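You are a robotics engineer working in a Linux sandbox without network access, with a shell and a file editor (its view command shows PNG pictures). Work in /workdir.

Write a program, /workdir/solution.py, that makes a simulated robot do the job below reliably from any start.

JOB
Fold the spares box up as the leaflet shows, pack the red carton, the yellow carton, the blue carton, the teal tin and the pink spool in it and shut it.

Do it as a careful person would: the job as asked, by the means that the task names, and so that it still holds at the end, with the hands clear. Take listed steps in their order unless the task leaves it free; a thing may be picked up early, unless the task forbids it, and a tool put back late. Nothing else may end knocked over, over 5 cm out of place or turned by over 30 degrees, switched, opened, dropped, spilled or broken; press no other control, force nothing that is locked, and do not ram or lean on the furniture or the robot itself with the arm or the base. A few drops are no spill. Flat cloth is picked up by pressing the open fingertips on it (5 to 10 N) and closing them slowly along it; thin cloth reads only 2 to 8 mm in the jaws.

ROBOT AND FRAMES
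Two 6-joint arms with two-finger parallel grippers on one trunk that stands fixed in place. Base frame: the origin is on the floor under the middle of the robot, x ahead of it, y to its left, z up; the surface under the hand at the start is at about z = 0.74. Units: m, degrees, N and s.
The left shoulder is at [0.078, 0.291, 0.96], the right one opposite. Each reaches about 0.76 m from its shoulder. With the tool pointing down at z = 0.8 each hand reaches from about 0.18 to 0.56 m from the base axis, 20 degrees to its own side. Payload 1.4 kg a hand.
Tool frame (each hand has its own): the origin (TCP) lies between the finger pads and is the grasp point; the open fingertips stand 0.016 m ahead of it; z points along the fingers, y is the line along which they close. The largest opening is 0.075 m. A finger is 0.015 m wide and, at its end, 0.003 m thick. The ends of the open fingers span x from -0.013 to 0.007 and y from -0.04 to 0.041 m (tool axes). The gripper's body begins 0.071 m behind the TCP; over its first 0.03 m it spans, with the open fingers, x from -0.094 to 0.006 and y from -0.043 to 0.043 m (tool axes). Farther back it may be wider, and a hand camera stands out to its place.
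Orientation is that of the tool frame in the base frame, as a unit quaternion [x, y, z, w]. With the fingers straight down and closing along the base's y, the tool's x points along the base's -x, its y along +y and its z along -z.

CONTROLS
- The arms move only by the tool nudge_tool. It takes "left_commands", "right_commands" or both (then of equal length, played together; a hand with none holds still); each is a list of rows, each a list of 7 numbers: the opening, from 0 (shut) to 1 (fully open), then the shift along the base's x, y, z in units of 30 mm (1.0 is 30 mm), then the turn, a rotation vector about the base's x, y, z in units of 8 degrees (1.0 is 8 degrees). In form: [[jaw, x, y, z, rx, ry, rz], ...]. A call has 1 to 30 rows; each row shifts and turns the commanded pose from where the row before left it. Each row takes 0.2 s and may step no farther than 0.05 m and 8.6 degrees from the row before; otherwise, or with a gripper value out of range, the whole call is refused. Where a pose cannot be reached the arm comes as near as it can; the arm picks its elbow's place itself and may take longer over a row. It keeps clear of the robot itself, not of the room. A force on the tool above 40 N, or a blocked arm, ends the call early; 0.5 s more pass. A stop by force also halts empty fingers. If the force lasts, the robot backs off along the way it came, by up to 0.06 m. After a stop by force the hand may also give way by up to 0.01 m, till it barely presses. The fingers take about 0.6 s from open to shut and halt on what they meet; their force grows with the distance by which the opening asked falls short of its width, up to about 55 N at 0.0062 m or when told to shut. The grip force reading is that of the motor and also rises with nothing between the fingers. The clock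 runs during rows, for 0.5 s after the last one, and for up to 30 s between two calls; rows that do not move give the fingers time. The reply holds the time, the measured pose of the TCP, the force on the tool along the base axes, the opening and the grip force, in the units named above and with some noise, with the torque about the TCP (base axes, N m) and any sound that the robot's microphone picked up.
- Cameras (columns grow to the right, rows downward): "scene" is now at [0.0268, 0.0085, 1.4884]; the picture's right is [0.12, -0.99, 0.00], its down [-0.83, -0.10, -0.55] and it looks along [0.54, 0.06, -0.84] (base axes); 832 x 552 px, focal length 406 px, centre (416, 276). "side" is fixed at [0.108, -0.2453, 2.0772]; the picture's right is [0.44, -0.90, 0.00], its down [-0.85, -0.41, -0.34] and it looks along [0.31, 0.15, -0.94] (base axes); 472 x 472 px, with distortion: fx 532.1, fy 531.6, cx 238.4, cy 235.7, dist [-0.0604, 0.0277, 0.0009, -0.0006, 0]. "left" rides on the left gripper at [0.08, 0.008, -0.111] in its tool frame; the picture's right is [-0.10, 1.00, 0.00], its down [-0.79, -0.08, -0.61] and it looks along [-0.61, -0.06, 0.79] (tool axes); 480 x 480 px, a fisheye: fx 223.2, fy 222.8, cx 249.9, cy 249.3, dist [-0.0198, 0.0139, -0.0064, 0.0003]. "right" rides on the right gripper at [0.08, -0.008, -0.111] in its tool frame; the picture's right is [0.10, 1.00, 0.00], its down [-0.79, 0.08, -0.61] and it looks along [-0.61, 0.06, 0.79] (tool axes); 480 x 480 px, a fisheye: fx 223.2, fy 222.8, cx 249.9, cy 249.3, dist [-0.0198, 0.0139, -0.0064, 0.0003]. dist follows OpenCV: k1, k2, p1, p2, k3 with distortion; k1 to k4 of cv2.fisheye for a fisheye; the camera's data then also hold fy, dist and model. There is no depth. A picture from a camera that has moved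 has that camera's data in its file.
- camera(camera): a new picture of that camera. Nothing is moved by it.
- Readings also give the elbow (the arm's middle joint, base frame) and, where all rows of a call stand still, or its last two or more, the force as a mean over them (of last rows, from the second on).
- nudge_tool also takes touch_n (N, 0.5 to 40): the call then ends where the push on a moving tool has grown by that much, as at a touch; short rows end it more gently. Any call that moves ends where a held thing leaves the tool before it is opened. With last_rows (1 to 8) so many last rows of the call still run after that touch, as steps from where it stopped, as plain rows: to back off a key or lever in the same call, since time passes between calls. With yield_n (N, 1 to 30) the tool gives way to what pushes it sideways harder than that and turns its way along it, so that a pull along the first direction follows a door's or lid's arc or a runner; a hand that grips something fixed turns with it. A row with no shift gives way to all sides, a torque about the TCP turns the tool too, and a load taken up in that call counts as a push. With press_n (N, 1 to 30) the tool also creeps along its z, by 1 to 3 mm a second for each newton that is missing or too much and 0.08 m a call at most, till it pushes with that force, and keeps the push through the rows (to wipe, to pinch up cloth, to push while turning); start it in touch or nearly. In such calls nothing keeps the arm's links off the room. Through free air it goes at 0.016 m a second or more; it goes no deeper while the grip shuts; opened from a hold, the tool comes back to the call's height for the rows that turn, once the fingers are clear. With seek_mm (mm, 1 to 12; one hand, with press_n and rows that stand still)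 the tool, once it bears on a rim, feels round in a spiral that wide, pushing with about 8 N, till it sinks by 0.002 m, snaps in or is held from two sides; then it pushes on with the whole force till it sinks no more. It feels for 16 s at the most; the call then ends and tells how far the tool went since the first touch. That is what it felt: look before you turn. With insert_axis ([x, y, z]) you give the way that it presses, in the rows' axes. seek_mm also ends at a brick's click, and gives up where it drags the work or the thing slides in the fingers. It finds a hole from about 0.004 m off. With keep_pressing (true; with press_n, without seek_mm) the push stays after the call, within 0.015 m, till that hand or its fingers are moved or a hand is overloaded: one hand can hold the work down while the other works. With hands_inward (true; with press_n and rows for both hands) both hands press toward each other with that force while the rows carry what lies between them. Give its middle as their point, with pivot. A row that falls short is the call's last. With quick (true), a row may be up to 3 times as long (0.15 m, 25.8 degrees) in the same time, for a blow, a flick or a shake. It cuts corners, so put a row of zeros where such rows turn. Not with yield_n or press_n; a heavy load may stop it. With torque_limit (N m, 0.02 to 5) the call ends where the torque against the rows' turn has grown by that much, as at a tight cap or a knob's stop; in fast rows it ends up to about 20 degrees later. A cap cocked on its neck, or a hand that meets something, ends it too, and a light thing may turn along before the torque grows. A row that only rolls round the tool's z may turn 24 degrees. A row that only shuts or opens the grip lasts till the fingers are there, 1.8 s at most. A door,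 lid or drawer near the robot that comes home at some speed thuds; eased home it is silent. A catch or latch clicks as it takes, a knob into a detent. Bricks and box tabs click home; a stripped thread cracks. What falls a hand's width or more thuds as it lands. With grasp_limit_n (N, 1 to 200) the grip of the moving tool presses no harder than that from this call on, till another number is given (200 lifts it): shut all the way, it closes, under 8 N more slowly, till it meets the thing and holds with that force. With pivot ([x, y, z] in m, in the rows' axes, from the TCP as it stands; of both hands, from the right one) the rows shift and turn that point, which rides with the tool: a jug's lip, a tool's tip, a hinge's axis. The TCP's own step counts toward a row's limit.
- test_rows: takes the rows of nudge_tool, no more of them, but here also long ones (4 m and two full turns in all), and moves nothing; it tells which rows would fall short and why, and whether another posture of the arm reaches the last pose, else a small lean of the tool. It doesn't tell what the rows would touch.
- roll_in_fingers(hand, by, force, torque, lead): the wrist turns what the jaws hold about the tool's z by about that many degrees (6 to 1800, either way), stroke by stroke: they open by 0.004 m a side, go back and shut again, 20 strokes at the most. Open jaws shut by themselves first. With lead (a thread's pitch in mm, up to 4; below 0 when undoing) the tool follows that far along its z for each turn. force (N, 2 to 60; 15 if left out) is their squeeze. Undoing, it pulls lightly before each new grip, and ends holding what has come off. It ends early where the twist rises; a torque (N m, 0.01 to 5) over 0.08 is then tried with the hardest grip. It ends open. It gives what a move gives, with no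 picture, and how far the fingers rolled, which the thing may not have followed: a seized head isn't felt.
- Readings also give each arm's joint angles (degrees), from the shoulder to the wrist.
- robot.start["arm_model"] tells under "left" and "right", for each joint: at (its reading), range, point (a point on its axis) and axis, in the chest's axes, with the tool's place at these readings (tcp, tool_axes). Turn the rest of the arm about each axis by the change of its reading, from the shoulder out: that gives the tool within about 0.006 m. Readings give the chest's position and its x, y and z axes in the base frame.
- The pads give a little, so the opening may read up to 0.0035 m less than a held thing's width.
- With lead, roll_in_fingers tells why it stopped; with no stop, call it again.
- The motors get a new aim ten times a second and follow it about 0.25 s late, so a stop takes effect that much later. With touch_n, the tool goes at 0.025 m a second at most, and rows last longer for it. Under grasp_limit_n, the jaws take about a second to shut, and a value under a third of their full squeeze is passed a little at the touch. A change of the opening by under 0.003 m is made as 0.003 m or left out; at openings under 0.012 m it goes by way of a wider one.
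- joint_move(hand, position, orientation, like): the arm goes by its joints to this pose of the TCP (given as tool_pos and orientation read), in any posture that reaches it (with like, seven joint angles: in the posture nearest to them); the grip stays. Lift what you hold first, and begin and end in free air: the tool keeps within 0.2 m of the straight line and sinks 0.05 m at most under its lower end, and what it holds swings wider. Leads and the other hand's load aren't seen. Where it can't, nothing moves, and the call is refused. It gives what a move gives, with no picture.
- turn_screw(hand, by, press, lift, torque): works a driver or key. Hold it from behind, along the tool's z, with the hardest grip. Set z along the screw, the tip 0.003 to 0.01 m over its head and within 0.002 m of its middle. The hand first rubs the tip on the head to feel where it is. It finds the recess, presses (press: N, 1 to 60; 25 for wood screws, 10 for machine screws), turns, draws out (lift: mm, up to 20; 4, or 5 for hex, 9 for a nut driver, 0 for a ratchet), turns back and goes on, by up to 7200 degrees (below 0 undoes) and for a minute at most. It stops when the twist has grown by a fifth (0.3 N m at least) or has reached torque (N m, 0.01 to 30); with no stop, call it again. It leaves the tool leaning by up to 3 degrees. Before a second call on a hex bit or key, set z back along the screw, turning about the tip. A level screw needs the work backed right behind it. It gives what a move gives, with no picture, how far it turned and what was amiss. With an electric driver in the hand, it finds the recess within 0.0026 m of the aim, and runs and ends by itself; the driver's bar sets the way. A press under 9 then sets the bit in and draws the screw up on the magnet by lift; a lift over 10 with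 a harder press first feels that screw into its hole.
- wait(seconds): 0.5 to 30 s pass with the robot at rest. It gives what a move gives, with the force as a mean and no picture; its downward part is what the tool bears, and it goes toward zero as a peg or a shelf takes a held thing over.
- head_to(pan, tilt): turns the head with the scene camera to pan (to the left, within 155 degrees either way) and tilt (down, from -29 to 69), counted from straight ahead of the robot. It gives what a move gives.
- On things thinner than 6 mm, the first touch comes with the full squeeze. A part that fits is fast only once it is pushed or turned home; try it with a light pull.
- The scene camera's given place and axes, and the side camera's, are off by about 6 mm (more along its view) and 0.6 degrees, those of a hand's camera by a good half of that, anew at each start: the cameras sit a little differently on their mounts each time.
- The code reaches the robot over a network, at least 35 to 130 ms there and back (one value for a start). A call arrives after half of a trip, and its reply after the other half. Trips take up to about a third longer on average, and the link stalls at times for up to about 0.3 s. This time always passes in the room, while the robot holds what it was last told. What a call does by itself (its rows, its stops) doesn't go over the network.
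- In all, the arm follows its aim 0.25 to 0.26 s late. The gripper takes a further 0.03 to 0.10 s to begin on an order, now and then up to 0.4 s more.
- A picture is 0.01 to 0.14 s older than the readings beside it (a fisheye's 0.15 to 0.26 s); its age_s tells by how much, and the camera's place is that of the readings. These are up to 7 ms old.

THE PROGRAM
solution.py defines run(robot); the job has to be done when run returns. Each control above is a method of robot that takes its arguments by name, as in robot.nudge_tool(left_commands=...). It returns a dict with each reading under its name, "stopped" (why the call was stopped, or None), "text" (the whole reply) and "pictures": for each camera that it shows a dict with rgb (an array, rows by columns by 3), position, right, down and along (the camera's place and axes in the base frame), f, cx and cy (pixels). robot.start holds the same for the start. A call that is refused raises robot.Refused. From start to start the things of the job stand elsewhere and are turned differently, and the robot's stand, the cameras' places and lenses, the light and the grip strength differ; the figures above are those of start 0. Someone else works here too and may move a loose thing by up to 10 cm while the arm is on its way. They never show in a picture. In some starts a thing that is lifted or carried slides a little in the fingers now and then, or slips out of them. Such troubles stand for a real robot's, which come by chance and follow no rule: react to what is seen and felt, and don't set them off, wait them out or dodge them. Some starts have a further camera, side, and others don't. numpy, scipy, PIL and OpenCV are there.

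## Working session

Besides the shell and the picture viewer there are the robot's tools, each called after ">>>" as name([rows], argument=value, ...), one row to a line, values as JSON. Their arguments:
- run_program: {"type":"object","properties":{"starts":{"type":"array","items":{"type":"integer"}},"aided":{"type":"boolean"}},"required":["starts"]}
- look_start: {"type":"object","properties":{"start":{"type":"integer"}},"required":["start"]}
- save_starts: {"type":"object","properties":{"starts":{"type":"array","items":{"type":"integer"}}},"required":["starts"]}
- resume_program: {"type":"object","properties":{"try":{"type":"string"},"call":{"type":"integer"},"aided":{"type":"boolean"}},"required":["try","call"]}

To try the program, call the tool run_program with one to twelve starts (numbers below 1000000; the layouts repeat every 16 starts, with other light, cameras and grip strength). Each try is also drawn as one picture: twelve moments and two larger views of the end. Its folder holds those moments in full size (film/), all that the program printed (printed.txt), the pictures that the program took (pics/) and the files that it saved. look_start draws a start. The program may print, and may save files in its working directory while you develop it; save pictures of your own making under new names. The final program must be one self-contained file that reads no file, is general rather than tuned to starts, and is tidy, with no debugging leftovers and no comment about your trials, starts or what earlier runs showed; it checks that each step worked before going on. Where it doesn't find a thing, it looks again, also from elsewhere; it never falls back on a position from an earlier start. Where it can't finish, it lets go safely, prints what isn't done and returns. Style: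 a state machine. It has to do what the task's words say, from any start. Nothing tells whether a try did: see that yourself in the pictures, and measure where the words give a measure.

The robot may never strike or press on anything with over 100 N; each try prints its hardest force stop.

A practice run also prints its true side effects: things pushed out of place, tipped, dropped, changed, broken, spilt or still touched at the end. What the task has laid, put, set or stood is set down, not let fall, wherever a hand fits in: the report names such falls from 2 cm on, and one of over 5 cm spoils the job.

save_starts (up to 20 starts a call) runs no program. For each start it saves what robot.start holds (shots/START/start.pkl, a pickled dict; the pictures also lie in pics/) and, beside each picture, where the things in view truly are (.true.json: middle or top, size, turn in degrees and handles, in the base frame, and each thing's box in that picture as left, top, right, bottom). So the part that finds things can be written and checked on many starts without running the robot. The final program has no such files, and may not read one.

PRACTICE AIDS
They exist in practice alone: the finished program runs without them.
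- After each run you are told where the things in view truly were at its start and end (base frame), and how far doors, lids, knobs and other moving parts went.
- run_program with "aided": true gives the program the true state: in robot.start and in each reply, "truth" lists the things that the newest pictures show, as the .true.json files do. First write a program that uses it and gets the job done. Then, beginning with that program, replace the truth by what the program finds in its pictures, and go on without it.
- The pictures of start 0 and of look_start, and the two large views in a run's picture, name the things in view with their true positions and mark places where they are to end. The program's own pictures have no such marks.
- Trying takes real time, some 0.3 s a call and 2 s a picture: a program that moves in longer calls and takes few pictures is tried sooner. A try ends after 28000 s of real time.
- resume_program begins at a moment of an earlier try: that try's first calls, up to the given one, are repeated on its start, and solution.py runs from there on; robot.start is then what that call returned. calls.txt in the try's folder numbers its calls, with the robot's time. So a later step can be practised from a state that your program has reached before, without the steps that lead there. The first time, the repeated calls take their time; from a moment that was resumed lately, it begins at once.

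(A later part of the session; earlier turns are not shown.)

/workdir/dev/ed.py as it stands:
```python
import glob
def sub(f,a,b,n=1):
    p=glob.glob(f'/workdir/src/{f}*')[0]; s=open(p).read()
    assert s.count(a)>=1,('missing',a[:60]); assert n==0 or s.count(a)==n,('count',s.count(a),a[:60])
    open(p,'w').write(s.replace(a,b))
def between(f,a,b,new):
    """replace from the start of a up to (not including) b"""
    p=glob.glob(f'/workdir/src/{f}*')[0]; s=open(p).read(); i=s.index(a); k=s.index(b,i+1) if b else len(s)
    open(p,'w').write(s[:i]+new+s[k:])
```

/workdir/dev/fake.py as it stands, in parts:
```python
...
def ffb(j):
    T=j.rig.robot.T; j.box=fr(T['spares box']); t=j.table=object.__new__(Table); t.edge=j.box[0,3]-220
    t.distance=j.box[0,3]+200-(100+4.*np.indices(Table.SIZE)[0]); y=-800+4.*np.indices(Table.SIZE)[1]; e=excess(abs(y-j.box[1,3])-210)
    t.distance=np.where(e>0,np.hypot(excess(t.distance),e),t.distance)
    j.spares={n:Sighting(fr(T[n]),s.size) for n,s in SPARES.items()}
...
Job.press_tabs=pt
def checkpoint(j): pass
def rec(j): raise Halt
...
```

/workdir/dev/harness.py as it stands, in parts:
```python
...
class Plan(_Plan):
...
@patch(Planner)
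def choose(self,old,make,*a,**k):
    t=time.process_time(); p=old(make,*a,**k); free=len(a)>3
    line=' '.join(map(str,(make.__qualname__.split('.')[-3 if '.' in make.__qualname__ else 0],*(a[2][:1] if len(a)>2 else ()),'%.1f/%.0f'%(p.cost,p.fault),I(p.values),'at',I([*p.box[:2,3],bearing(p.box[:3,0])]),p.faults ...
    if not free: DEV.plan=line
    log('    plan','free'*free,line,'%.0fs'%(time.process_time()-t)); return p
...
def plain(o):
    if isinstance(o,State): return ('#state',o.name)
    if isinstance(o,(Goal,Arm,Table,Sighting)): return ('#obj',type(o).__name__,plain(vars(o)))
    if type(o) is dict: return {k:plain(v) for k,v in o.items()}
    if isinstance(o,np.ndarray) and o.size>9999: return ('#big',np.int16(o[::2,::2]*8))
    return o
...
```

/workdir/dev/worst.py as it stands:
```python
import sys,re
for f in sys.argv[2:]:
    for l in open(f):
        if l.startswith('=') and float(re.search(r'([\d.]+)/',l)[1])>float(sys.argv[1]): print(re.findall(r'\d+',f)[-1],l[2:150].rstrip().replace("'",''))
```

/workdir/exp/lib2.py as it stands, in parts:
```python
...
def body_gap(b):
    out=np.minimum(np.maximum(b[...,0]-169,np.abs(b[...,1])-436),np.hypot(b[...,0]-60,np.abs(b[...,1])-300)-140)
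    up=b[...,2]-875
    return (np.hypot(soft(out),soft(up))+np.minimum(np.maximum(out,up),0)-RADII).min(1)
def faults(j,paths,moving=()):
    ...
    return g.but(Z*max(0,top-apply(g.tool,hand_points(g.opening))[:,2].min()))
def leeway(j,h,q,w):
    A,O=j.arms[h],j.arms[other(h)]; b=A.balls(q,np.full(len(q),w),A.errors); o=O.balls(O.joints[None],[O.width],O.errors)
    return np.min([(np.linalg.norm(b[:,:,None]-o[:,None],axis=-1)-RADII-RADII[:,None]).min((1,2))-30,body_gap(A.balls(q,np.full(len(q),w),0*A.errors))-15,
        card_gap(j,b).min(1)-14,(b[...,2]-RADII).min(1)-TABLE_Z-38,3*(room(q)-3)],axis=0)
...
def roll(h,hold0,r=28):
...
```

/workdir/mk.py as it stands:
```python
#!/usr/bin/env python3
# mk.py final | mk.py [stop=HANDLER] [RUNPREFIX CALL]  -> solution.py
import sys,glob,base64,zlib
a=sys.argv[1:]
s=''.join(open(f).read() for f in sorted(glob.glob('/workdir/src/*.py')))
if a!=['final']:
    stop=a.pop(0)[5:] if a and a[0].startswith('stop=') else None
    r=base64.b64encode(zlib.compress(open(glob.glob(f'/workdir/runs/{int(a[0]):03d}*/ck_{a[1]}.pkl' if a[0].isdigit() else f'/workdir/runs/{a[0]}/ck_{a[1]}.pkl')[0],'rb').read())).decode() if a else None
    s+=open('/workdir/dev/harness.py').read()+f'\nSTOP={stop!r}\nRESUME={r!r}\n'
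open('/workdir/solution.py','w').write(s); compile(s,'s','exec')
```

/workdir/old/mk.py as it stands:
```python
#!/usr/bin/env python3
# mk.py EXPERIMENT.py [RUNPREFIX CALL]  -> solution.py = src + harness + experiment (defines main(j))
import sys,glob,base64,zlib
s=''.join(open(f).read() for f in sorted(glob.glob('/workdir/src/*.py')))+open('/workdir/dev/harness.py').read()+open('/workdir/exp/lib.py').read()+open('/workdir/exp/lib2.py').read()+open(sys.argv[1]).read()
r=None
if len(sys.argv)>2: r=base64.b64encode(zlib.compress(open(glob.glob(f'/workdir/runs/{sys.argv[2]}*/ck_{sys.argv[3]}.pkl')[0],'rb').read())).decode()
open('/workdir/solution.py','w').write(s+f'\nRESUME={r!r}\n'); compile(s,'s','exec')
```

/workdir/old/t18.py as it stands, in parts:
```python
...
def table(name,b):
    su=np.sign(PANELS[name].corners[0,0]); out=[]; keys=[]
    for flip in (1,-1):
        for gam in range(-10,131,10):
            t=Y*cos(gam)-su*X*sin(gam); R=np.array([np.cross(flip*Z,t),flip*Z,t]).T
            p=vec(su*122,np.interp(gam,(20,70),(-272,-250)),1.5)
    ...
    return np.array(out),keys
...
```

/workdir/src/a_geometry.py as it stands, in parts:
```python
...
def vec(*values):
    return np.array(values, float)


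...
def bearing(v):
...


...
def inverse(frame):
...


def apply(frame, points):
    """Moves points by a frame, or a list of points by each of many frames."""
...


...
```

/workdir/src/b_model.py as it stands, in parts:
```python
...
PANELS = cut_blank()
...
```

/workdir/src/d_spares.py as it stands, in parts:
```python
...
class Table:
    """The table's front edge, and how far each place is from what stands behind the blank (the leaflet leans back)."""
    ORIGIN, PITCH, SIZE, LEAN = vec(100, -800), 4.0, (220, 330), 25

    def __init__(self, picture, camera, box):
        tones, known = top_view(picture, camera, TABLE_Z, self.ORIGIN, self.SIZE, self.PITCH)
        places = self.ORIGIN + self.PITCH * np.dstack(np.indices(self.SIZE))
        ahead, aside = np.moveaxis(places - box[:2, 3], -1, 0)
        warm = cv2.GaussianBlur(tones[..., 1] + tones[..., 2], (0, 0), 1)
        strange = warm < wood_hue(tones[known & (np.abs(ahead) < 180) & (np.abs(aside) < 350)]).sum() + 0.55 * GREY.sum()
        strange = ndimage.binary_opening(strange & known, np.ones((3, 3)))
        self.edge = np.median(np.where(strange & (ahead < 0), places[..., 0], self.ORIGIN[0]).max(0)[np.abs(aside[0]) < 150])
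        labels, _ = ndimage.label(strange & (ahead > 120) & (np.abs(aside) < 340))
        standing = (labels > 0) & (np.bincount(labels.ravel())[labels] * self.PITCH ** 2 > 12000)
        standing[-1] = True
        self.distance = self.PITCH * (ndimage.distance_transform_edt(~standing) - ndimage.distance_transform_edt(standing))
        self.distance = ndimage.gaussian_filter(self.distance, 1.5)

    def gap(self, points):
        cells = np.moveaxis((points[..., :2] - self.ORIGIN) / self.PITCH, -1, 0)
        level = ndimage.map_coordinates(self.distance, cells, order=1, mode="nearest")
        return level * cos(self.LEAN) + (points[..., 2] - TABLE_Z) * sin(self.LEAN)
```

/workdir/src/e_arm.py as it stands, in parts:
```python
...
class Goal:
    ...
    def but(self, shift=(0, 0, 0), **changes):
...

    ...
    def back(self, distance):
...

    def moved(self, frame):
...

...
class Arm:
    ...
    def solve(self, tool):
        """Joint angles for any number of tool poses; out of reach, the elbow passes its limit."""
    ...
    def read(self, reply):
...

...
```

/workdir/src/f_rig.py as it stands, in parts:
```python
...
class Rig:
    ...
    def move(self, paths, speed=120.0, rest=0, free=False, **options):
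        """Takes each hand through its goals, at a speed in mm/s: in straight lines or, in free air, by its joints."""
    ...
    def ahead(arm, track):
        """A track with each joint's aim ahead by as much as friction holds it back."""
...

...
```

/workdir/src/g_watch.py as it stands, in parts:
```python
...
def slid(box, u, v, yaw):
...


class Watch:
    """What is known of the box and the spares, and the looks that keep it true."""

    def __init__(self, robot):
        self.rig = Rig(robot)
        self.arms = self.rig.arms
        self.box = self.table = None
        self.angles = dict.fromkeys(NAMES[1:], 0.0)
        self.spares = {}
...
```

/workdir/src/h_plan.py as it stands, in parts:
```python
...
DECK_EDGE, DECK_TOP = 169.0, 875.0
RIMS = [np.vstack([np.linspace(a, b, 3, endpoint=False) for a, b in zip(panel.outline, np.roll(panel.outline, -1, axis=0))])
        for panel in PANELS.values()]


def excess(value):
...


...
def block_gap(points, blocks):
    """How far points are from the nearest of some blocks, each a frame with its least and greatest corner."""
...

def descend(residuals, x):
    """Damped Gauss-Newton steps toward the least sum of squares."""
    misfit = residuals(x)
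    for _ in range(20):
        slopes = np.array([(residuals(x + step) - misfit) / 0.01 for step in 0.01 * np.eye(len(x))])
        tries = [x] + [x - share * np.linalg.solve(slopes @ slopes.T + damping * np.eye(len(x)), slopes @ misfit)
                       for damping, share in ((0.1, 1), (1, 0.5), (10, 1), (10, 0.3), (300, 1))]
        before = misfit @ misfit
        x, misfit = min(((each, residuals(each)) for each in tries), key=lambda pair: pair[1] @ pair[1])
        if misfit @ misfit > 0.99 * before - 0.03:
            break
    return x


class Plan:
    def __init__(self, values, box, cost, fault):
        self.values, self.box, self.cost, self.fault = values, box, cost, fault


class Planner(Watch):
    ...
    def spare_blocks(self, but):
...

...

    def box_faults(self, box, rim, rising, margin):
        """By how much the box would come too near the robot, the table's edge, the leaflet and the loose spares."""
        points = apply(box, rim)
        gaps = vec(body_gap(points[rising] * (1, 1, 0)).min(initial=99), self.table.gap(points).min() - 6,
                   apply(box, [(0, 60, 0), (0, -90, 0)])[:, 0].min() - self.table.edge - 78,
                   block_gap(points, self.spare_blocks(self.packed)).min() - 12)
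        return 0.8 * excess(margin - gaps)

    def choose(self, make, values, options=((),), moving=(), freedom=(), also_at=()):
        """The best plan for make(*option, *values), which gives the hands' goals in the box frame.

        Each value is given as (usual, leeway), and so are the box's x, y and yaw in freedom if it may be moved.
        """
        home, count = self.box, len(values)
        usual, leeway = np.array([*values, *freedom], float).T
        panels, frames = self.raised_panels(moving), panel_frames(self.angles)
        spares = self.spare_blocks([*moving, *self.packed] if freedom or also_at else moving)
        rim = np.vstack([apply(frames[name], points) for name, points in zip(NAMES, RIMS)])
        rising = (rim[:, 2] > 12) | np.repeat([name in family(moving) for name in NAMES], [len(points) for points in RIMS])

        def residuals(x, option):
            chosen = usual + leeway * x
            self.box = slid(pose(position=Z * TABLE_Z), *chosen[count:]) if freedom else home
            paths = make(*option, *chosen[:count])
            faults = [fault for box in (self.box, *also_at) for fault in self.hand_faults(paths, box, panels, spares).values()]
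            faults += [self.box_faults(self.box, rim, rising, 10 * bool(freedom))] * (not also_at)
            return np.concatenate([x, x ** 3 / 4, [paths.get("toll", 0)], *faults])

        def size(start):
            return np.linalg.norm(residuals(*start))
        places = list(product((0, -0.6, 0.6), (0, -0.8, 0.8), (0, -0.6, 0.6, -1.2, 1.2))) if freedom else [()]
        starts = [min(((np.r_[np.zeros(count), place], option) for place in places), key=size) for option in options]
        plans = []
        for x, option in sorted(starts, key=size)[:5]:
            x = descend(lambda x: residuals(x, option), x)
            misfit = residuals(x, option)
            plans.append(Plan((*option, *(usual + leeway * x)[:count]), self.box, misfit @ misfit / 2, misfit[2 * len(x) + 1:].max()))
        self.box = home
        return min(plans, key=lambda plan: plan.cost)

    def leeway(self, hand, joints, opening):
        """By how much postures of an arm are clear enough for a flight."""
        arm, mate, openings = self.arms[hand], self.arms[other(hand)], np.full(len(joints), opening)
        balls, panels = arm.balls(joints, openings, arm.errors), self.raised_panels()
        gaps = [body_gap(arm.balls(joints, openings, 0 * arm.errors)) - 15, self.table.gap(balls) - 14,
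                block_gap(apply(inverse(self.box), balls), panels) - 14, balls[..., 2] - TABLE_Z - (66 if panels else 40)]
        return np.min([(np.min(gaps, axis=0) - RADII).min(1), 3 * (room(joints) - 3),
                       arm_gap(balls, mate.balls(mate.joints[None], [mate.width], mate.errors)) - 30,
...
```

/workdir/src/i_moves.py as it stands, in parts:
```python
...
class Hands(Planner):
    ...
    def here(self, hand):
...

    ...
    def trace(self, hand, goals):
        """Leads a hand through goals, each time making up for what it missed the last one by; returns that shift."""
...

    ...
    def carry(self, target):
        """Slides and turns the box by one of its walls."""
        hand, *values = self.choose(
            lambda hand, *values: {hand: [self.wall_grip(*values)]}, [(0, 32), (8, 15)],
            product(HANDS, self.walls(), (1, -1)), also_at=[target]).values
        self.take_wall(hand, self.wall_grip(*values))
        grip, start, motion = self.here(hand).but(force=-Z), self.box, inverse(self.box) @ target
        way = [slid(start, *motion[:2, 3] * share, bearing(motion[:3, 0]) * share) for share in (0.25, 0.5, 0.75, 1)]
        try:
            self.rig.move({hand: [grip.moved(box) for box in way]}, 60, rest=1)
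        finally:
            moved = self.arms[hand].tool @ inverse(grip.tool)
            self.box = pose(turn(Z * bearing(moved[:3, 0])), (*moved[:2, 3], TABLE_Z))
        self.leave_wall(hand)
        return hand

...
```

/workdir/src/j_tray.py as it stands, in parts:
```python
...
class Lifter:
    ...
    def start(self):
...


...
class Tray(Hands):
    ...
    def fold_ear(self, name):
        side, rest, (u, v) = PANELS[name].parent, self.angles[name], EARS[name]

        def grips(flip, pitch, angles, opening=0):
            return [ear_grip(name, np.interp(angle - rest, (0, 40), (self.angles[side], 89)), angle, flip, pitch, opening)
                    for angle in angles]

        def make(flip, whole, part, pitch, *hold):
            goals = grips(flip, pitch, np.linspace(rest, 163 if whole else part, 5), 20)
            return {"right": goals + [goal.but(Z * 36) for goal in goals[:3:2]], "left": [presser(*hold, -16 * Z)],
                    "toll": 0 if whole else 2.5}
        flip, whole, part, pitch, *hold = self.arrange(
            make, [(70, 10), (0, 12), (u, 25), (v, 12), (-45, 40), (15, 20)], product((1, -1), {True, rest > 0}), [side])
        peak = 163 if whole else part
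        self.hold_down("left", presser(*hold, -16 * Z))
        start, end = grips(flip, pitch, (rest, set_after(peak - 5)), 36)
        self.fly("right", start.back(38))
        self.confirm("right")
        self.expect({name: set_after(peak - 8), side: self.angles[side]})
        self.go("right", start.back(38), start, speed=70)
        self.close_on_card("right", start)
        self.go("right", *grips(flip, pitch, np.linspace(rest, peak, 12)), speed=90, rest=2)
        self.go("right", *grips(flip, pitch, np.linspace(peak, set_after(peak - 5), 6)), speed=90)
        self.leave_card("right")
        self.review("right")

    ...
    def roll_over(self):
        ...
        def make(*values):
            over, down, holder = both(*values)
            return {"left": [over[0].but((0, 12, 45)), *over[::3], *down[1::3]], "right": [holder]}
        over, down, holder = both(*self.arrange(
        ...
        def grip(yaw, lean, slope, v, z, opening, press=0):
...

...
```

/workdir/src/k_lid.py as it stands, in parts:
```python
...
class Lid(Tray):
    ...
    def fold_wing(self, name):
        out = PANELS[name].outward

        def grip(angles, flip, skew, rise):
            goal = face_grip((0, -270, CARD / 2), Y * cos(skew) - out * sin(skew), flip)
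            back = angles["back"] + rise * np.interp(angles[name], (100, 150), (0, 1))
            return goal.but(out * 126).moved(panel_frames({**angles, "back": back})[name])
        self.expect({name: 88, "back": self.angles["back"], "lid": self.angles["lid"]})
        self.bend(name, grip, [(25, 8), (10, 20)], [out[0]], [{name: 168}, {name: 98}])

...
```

View /tmp/a.png

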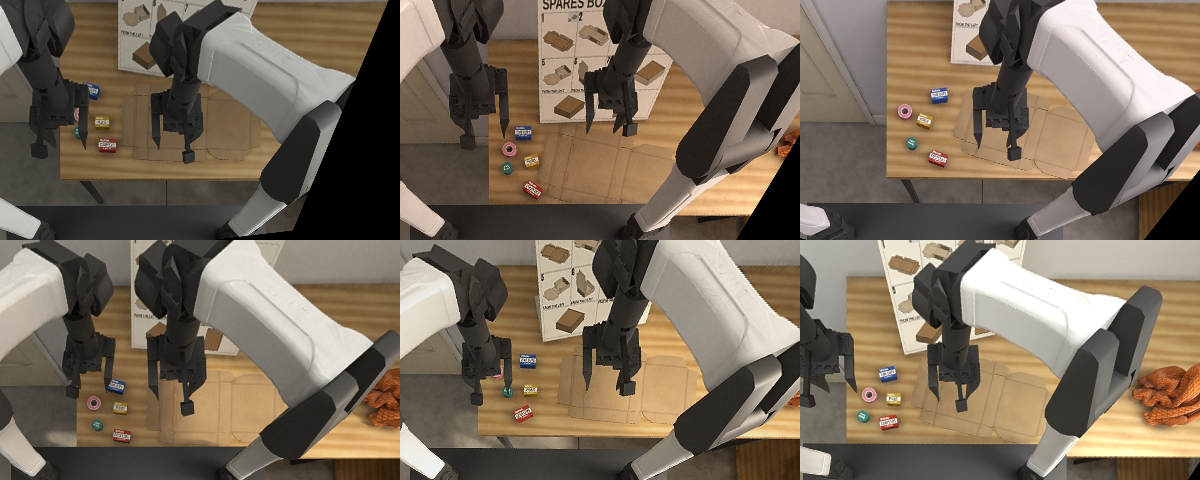

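```bash
cd /workdir && python3 - <<'E'
exec(open('/workdir/dev/ed.py').read())
sub('d_sp','''    """The table's front edge, and how far each place is from what stands behind the blank (the leaflet leans back)."""
    ORIGIN, PITCH, SIZE, LEAN = vec(100, -800), 4.0, (220, 330), 25
''','''    """The part of the table that the box may use, and how far each place is from the leaflet, which leans back."""
    ORIGIN, PITCH, SIZE, LEAN = vec(40, -800), 4.0, (236, 340), 25
''')
sub('d_sp','''        labels, _ = ndimage.label(strange & (ahead > 120)''','''        off_table = (strange[np.abs(ahead[:, 0]) < 150].mean(0) > 0.7) & (aside[0] > 250)
        self.right, self.left = box[1, 3] - 170, places[0, off_table, 1].min(initial=places[0, -1, 1])
        labels, _ = ndimage.label(strange & (ahead > 120)''')
between('h_','    def box_faults(','    def choose(','''    def box_faults(self, way, rim, rising, margin):
        """By how much the box, at the end of a way or on it, comes too near the robot, the table's ends and other things."""
        points, (x, y, _) = apply(way, rim), apply(way[-1], [(0, 60, 0), (0, -90, 0), (0, 0, 0)]).T
        gaps = vec(x.min() - self.table.edge - 78, self.table.left - 90 - y.max(), y[2] - self.table.right)
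        around = np.min([np.where(rising, body_gap(points), 99), self.table.gap(points) - 6,
                         block_gap(points, self.spare_blocks(self.packed)) - 12], axis=0).min(1)
        return 0.8 * excess(np.r_[margin - gaps, margin - around[-1], -around[:-1]])

''')
sub('h_','''            faults += [self.box_faults(self.box, rim, rising, 10 * bool(freedom))] * (not also_at)
''','''            if not also_at:
                faults.append(self.box_faults(slide(home, self.box, 4 if freedom else 1), rim, rising, 10 * bool(freedom)))
''')
sub('h_','''RIMS = [np.vstack([np.linspace(a, b, 3, endpoint=False) for a, b in zip(panel.outline, np.roll(panel.outline, -1, axis=0))])
        for panel in PANELS.values()]
''','''RIMS = [np.vstack([np.linspace(a, b, 1 + int(np.linalg.norm(b - a) / 40), endpoint=False)
                   for a, b in zip(panel.outline, np.roll(panel.outline, -1, axis=0))]) for panel in PANELS.values()]
''')
sub('g_','''class Watch:''','''def slide(start, end, count):
    """Evenly spaced poses of the box on its way over the table, the last of them the end."""
    motion = inverse(start) @ end
    return np.array([slid(start, *motion[:2, 3] * share, bearing(motion[:3, 0]) * share) for share in np.arange(1, count + 1) / count])


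class Watch:''')
sub('i_','''        grip, start, motion = self.here(hand).but(force=-Z), self.box, inverse(self.box) @ target
        way = [slid(start, *motion[:2, 3] * share, bearing(motion[:3, 0]) * share) for share in (0.25, 0.5, 0.75, 1)]
        try:
            self.rig.move({hand: [grip.moved(box) for box in way]}, 60, rest=1)
''','''        grip = self.here(hand).but(force=-Z)
        try:
            self.rig.move({hand: [grip.moved(box) for box in slide(self.box, target, 4)]}, 60, rest=1)
''')
sub('k_','''np.interp(angles[name], (100, 150), (0, 1))''','''np.interp(angles[name], (self.angles[name], 168), (0, 1))''')
sub('k_','[(25, 8), (10, 20)], [out[0]]','[(25, 8), (15, 18)], [out[0]]')
sub('k_','back = angles["back"] + rise * np.interp(angles[name], (self.angles[name], 168), (0, 1))','back = min(85, angles["back"] + rise * np.interp(angles[name], (self.angles[name], 168), (0, 1)))')
E
python3 - <<'E'
p='/workdir/dev/fake.py'; s=open(p).read()
s=s.replace("t.edge=j.box[0,3]-220","t.edge=j.box[0,3]-220; t.left=j.box[1,3]+440; t.right=j.box[1,3]-170").replace("(100+4.*","(40+4.*")
s=s.replace("def checkpoint(j): pass","def checkpoint(j): pickle.dump(dict(n=0,T={},job=plain({k:v for k,v in vars(j).items() if k!='rig'}),rig={}),open(f'/tmp/off/ck_{n}_{j.stage.name}.pkl','wb')) if (n,j.stage) not in SEEN and not SEEN.add((n,j.stage)) else 0\nSEEN=set()")
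open(p,'w').write(s)
E
(python3 dev/fake.py 0 1 2 3 4 5 6 7 > /tmp/f1.txt 2>&1 &  python3 dev/fake.py 8 9 10 11 12 13 14 15 > /tmp/f2.txt 2>&1; wait); cat /tmp/f1.txt /tmp/f2.txt | grep -v '^Trouble'
```

```text
Traceback (most recent call last):
  File "/workdir/dev/fake.py", line 44, in <module>
    try: j.run()
         ~~~~~^^
  File "/workdir/src/m_machine.py", line 43, in run
    state = handlers[state]() if turns[state] <= state.turns else State.GIVEN_UP
            ~~~~~~~~~~~~~~~^^
  File "/workdir/dev/harness.py", line 121, in new
    try: return old(self)
                ~~~^^^^^^
  File "/workdir/src/m_machine.py", line 84, in ears
    self.fold_ear(name)
    ~~~~~~~~~~~~~^^^^^^
  File "/workdir/src/j_tray.py", line 185, in fold_ear
    flip, whole, part, pitch, *hold = self.arrange(
                                      ~~~~~~~~~~~~^
  File "/workdir/dev/harness.py", line 32, in <lambda>
    old=getattr(cls,f.__name__); setattr(cls,f.__name__,lambda self,*a,**k:f(self,lambda *b,**c:old(self,*b,**c),*a,**k))
                                                                           ~^^^^^^^^^^^^^^^^^^^^^^^^^^^^^^^^^^^^^^^^^^^^
  File "/workdir/dev/harness.py", line 84, in arrange
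    try: return old(*a,**k)
                ~~~^^^^^^^^
  File "/workdir/dev/harness.py", line 32, in <lambda>
    old=getattr(cls,f.__name__); setattr(cls,f.__name__,lambda self,*a,**k:f(self,lambda *b,**c:old(self,*b,**c),*a,**k))
                                                                                                ~~~^^^^^^^^^^^^^
  File "/workdir/src/i_moves.py", line 188, in arrange
    plan = self.choose(make, values, options, moving)
  File "/workdir/dev/harness.py", line 32, in <lambda>
    old=getattr(cls,f.__name__); setattr(cls,f.__name__,lambda self,*a,**k:f(self,lambda *b,**c:old(self,*b,**c),*a,**k))
                                                                           ~^^^^^^^^^^^^^^^^^^^^^^^^^^^^^^^^^^^^^^^^^^^^
  File "/workdir/dev/harness.py", line 78, in choose
    line=' '.join(map(str,(make.__qualname__.split('.')[-3 if '.' in make.__qualname__ else 0],*(a[2][:1] if len(a)>2 else ()),'%.1f/%.0f'%(p.cost,p.fault),I(p.values),'at',I([*p.box[:2,3],bearing(p.box[:3,0])]),p.faults or '')))
                                                                                                                                                            ~^^^^^^^^^^
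  File "/workdir/dev/harness.py", line 12, in I
    def I(v): return '['+' '.join(x if isinstance(x,str) else '%d'%round(x) for x in v)+']'
                         ~~~~~~~~^^^^^^^^^^^^^^^^^^^^^^^^^^^^^^^^^^^^^^^^^^^^^^^^^^^^^^
  File "/workdir/dev/harness.py", line 12, in <genexpr>
    def I(v): return '['+' '.join(x if isinstance(x,str) else '%d'%round(x) for x in v)+']'
                                                                   ~~~~~^^^
TypeError: type numpy.bool doesn't define __round__ method
Traceback (most recent call last):
  File "/workdir/dev/fake.py", line 44, in <module>
    try: j.run()
         ~~~~~^^
  File "/workdir/src/m_machine.py", line 43, in run
    state = handlers[state]() if turns[state] <= state.turns else State.GIVEN_UP
            ~~~~~~~~~~~~~~~^^
  File "/workdir/dev/harness.py", line 121, in new
    try: return old(self)
                ~~~^^^^^^
  File "/workdir/src/m_machine.py", line 84, in ears
    self.fold_ear(name)
    ~~~~~~~~~~~~~^^^^^^
  File "/workdir/src/j_tray.py", line 185, in fold_ear
    flip, whole, part, pitch, *hold = self.arrange(
                                      ~~~~~~~~~~~~^
  File "/workdir/dev/harness.py", line 32, in <lambda>
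    old=getattr(cls,f.__name__); setattr(cls,f.__name__,lambda self,*a,**k:f(self,lambda *b,**c:old(self,*b,**c),*a,**k))
                                                                           ~^^^^^^^^^^^^^^^^^^^^^^^^^^^^^^^^^^^^^^^^^^^^
  File "/workdir/dev/harness.py", line 84, in arrange
    try: return old(*a,**k)
                ~~~^^^^^^^^
  File "/workdir/dev/harness.py", line 32, in <lambda>
    old=getattr(cls,f.__name__); setattr(cls,f.__name__,lambda self,*a,**k:f(self,lambda *b,**c:old(self,*b,**c),*a,**k))
                                                                                                ~~~^^^^^^^^^^^^^
  File "/workdir/src/i_moves.py", line 188, in arrange
    plan = self.choose(make, values, options, moving)
  File "/workdir/dev/harness.py", line 32, in <lambda>
    old=getattr(cls,f.__name__); setattr(cls,f.__name__,lambda self,*a,**k:f(self,lambda *b,**c:old(self,*b,**c),*a,**k))
                                                                           ~^^^^^^^^^^^^^^^^^^^^^^^^^^^^^^^^^^^^^^^^^^^^
  File "/workdir/dev/harness.py", line 78, in choose
    line=' '.join(map(str,(make.__qualname__.split('.')[-3 if '.' in make.__qualname__ else 0],*(a[2][:1] if len(a)>2 else ()),'%.1f/%.0f'%(p.cost,p.fault),I(p.values),'at',I([*p.box[:2,3],bearing(p.box[:3,0])]),p.faults or '')))
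                                                                                                                                                            ~^^^^^^^^^^
  File "/workdir/dev/harness.py", line 12, in I
    def I(v): return '['+' '.join(x if isinstance(x,str) else '%d'%round(x) for x in v)+']'
                         ~~~~~~~~^^^^^^^^^^^^^^^^^^^^^^^^^^^^^^^^^^^^^^^^^^^^^^^^^^^^^^
  File "/workdir/dev/harness.py", line 12, in <genexpr>
    def I(v): return '['+' '.join(x if isinstance(x,str) else '%d'%round(x) for x in v)+']'
                                                                   ~~~~~^^^
TypeError: type numpy.bool doesn't define __round__ method
```

```bash
cd /workdir && sed -i "s/'%d'%round(x)/'%d'%round(float(x))/" dev/harness.py && sed -i 's/{True, rest > 0}/{True, rest > 12}/' src/j_tray.py && cat > dev/fakeall.sh <<'E'
#!/bin/bash
cd /workdir; L=${@:-0 1 2 3 4 5 6 7 8 9 10 11 12 13 14 15}
echo $L | tr ' ' '\n' | xargs -P2 -I{} sh -c 'python3 dev/fake.py {} 2>&1 | tail -2 | cut -c1-200 | tr "\n" " "; echo' | sort -n
E
chmod +x dev/fakeall.sh; dev/fakeall.sh
```

```text
The box is folded, packed and shut. 1 [468 -151] SHUT calls 448 t=1289 cpu 46 
Trouble while folding the ears in: no free way for the left hand 0 [514 -141] EARS calls 164 t=496 cpu 23 
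Trouble while folding the ears in: the hands find no room for the next step 12 [499 -279] EARS calls 86 t=248 cpu 9 
Trouble while raising the sides: the hands find no room for the next step 7 [334 -203] SIDES calls 47 t=125 cpu 3 
Trouble while rolling the inner wall over: the left hand can't reach its place 10 [389 -111] ROLL_OVER calls 242 t=709 cpu 21 
Trouble while rolling the inner wall over: the left hand can't reach its place 11 [439 -161] ROLL_OVER calls 250 t=746 cpu 24 
Trouble while rolling the inner wall over: the left hand can't reach its place 13 [452 -198] ROLL_OVER calls 249 t=743 cpu 29 
Trouble while rolling the inner wall over: the left hand can't reach its place 14 [348 -234] ROLL_OVER calls 248 t=729 cpu 26 
Trouble while rolling the inner wall over: the left hand can't reach its place 15 [413 -247] ROLL_OVER calls 235 t=690 cpu 25 
Trouble while rolling the inner wall over: the left hand can't reach its place 2 [495 -96] ROLL_OVER calls 242 t=728 cpu 27 
Trouble while rolling the inner wall over: the left hand can't reach its place 3 [398 -147] ROLL_OVER calls 249 t=742 cpu 28 
Trouble while rolling the inner wall over: the left hand can't reach its place 4 [488 -106] ROLL_OVER calls 249 t=757 cpu 22 
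Trouble while rolling the inner wall over: the left hand can't reach its place 5 [452 -274] ROLL_OVER calls 228 t=680 cpu 26 
Trouble while rolling the inner wall over: the left hand can't reach its place 6 [450 -100] ROLL_OVER calls 242 t=720 cpu 28 
Trouble while rolling the inner wall over: the left hand can't reach its place 8 [494 -167] ROLL_OVER calls 241 t=706 cpu 25 
Trouble while rolling the inner wall over: the left hand can't reach its place 9 [452 -171] ROLL_OVER calls 233 t=684 cpu 28 
```

```bash
cd /workdir && for n in 10 11 3 5; do grep -h 'roll_over front' /tmp/off/fake$n.txt | tail -1| cut -c1-150; done; tail -6 /tmp/off/fake11.txt | cut -c1-150; for n in 0 12 7; do echo == $n; grep -h 'plan \|^=\|TROUBLE' /tmp/off/fake$n.txt | tail -9 | cut -c1-170; done
```

```text
= roll_over front 1.5/1 [1 -3 -1 4 4 -70 20 25] at [397 -109 -12]  moved
= roll_over front 2.4/0 [1 -3 -2 22 -18 -63 47 37] at [404 -190 14]  
= roll_over front 1.1/0 [1 -9 -2 2 -13 -71 57 28] at [395 -132 -1]  moved
= roll_over front 0.8/0 [1 -1 -1 4 8 -74 35 27] at [382 -147 5]  moved
    245 hold_down+3 R[-18 -63 11] off[-1 0 -1] F[1 1 -1] w60.0 g10 
    246 hold_down+4 R[-18 -63 3] off[-76 17 -40] F[1 1 -1] w60.0 g10 
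    249 roll_over+14 L[-3 85 84] off[-1 -26 3] F[0 1 0] w44.0 g10 
    250 roll_over+15 L[-3 58 51] off[-14 6 -40] F[0 1 0] w36.9 g10 
    250 roll_over+16 L[-3 52 6] off[-14 8 5] F[0 1 0] w36.9 g10 
# TROUBLE the left hand can't reach its place move<go<go<roll_over
== 0
    plan  fold_ear far side 159.1/6 [1 0 31 -34 -59 172 -43 24] at [443 -167 -21] {'rjoints': 6} 1s
    plan free fold_ear far side 4.9/0 [-1 1 70 -5 -71 165 -78 26] at [478 -291 37]  2s
    plan  carry 11.3/4 [right far side 1 11 -1] at [443 -167 -21] {'rover': 2, 'rjoints': 4} 0s
    plan  fold_ear far side 67.8/5 [-1 1 70 -9 -114 199 14 -6] at [475 -291 36] {'ljoints': 3, 'lbody': 2, 'a0': 5, 'a1': 2} 1s
    plan free fold_ear far side 2.0/1 [-1 1 70 -6 -73 168 -82 22] at [462 -301 35]  2s
    plan  carry 0.0/0 [right near side 1 0 8] at [475 -291 36]  0s
    plan  fold_ear far side 4.3/0 [-1 0 72 -10 -58 170 -83 28] at [461 -302 36]  1s
= fold_ear far side 4.3/0 [-1 0 72 -10 -58 170 -83 28] at [461 -302 36]  moved
# TROUBLE no free way for the left hand route<route<fly<park<review<fold_ear
== 12
    plan  pinch far side 0.4/0 [-1 8 2] at [441 -249 -16]  0s
= pinch far side 0.4/0 [-1 8 2] at [441 -249 -16]  
    plan  sweep_side far side 8.9/2 [right -1 -13 1 17 -35 1 -56 42] at [441 -249 -16] {'lthings': 2} 1s
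    plan free sweep_side far side 944.7/26 [right 1 -4 12 3 -1 1 -40 16] at [376 -123 -7] {'rover': 7, 'rjoints': 2, 'a0': 8, 'a1': 6} 1s
= sweep_side far side 8.9/2 [right -1 -13 1 17 -35 1 -56 42] at [441 -249 -16] {'lthings': 2} 
    plan  fold_ear far side 144.9/11 [1 0 70 9 -17 123 -50 26] at [441 -249 -16] {'rover': 8, 'rjoints': 11} 1s
    plan free fold_ear far side 493.0/30 [-1 0 70 0 0 120 -45 15] at [378 -269 10] {'lover': 5, 'rjoints': 30} 1s
= fold_ear far side 144.9/11 [1 0 70 9 -17 123 -50 26] at [441 -249 -16] {'rover': 8, 'rjoints': 11} 
# TROUBLE the hands find no room for the next step arrange<arrange<fold_ear
== 7
    plan  sweep_side far side 1.3/1 [right 1 2 14 7 -2 18 -47 25] at [334 -203 -13]  1s
= sweep_side far side 1.3/1 [right 1 2 14 7 -2 18 -47 25] at [334 -203 -13]  
    plan  pinch near side 1865.1/57 [-1 30 32] at [334 -203 -13] {'rbody': 15, 'rtable': 4} 0s
    plan free pinch near side 1538.2/33 [1 5 12] at [409 -135 2] {'rover': 5, 'rjoints': 9, 'rbody': 22} 0s
    plan  carry 0.0/0 [right far side 1 0 8] at [334 -203 -13]  0s
    plan  pinch near side 206.5/20 [-1 20 -6] at [406 -135 3] {'rbody': 4} 0s
    plan free pinch near side 942.3/26 [-1 2 1] at [385 -164 -1] {'rbody': 26} 0s
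= pinch near side 206.5/20 [-1 20 -6] at [406 -135 3] {'rbody': 4} moved
# TROUBLE the hands find no room for the next step arrange<arrange<pinch<start_side
```

```bash
cd /workdir && python3 - <<'E'
exec(open('/workdir/dev/ed.py').read())
between('h_','def descend(','class Plan:','''def descend(residuals, x):
    """Damped Gauss-Newton steps toward the least sum of squares."""
    misfit = residuals(x)
    for _ in range(25):
        slopes = np.array([(residuals(x + step) - misfit) / 0.01 for step in 0.01 * np.eye(len(x))])
        tries = [x] + [x - share * np.linalg.solve(slopes @ slopes.T + damping * np.eye(len(x)), slopes @ misfit)
                       for damping, share in ((0.1, 1), (1, 0.5), (10, 1), (10, 0.25), (200, 1), (200, 0.1), (4000, 1))]
        before = misfit @ misfit
        x, misfit = min(((each, residuals(each)) for each in tries), key=lambda pair: pair[1] @ pair[1])
        if misfit @ misfit > 0.99 * before - 0.03:
            break
    return x


''')
between('h_','        def size(start):','    def leeway(','''        def size(start):
            return np.linalg.norm(residuals(*start))
        random, plans = np.random.default_rng(0), []
        spread = np.r_[np.full(count, 0.6), np.full(len(freedom), 0.9)]
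        draws = [0 * spread, *random.normal(0, spread, (70 if freedom else 12, len(spread)))]
        ranked = sorted((sorted(((x, option) for x in draws), key=size) for option in options), key=lambda starts: size(starts[0]))
        starts = [starts[rank] for rank in range(8) for starts in ranked[:6]][:16 if freedom else 8]
        if hint:
            starts.insert(0, ((hint.values[-count:] - usual) / leeway, hint.values[:-count]))
        for x, option in starts:
            x = descend(lambda x: residuals(x, option), x)
            misfit = residuals(x, option)
            plans.append(Plan((*option, *(usual + leeway * x)[:count]), self.box, misfit @ misfit / 2, misfit[2 * len(x) + 1:].max()))
            if min(plan.cost for plan in plans) < 0.6 * len(plans):
                break
        self.box = home
        return min(plans, key=lambda plan: plan.cost)

''')
sub('h_','freedom=(), also_at=()):','freedom=(), also_at=(), hint=None):')
sub('h_','''if it may be moved.
''','''if it may be moved.
        The search begins at the hint, an earlier plan, if there is one.
''')
sub('h_','self.table.gap(points) - 6,','self.table.gap(points),')
sub('i_','''            plan = self.choose(make, values, options, moving)
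        if plan.fault''','''            plan = self.choose(make, values, options, moving, hint=better)
        if plan.fault''')
sub('j_','*over[::3], *down[1::3]]','*over[::3], *down[::2]]')
E
dev/fakeall.sh
```

```text
Still running in the background as job /tmp/bash_jobs.1000/19a18a8e41ae (pid 1885).
```

```bash
cd /workdir && cat /tmp/bash_jobs.1000/19a18a8e41ae/stdout | sed 's/The box is folded, packed and shut./OK/' | cut -c1-140; python3 dev/worst.py 9 $(ls /tmp/off/fake*.txt | sort -V) | cut -c1-140
```

```text
OK 0 [514 -141] SHUT calls 435 t=1280 cpu 89 
OK 1 [468 -151] SHUT calls 436 t=1273 cpu 89 
OK 10 [389 -111] SHUT calls 448 t=1288 cpu 94 
OK 11 [439 -161] SHUT calls 456 t=1321 cpu 104 
OK 12 [499 -279] SHUT calls 468 t=1379 cpu 159 
OK 13 [452 -198] SHUT calls 454 t=1320 cpu 97 
OK 15 [413 -247] SHUT calls 432 t=1242 cpu 86 
OK 2 [495 -96] SHUT calls 463 t=1336 cpu 91 
OK 3 [398 -147] SHUT calls 439 t=1261 cpu 83 
OK 4 [488 -106] SHUT calls 448 t=1308 cpu 98 
OK 5 [452 -274] SHUT calls 446 t=1306 cpu 121 
OK 6 [450 -100] SHUT calls 445 t=1284 cpu 93 
OK 8 [494 -167] SHUT calls 444 t=1287 cpu 95 
OK 9 [452 -171] SHUT calls 442 t=1294 cpu 100 
Trouble while folding the wings: the hands find no room for the next step 7 [334 -203] WINGS calls 303 t=875 cpu 112 
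Trouble while packing the spares: the hands find no room for the next step 14 [348 -234] PACK calls 364 t=1086 cpu 95 
0 pack_spare blue carton 11.3/4 [270 29 20 0 20] at [436 -100 -13] {lthings: 4}
1 pack_spare blue carton 9.9/3 [270 27 20 0 20] at [477 -55 -15] {lthings: 3}
5 pack_spare blue carton 10.3/4 [180 29 20 0 20] at [413 -141 21] {lthings: 4}
7 fold_ear far side 9.1/2 [-1 0 54 -8 0 120 -46 15] at [338 -291 9] {rnod: 2, rthings: 2} moved
7 bend back 123.2/11 [near side -1 1 30 -10 35 55] at [416 -122 -25] {rjoints: 11} moved
12 sweep_side far side 9.5/1 [right 1 38 3 22 37 31 -11 36] at [402 -255 7]
12 pack_spare blue carton 85.1/9 [180 46 20 1 21] at [434 -187 -2] {ljoints: 4, ltable: 3, lthings: 9}
14 pack_spare red carton 116.9/12 [270 -13 21 -6 25] at [349 -107 16] {lbody: 12, lthings: 8} moved
15 pack_spare blue carton 10.7/3 [270 28 20 0 20] at [439 -115 -14] {lthings: 3}
```

```bash
cd /workdir
./mk.py
```

```text
(no output)
```

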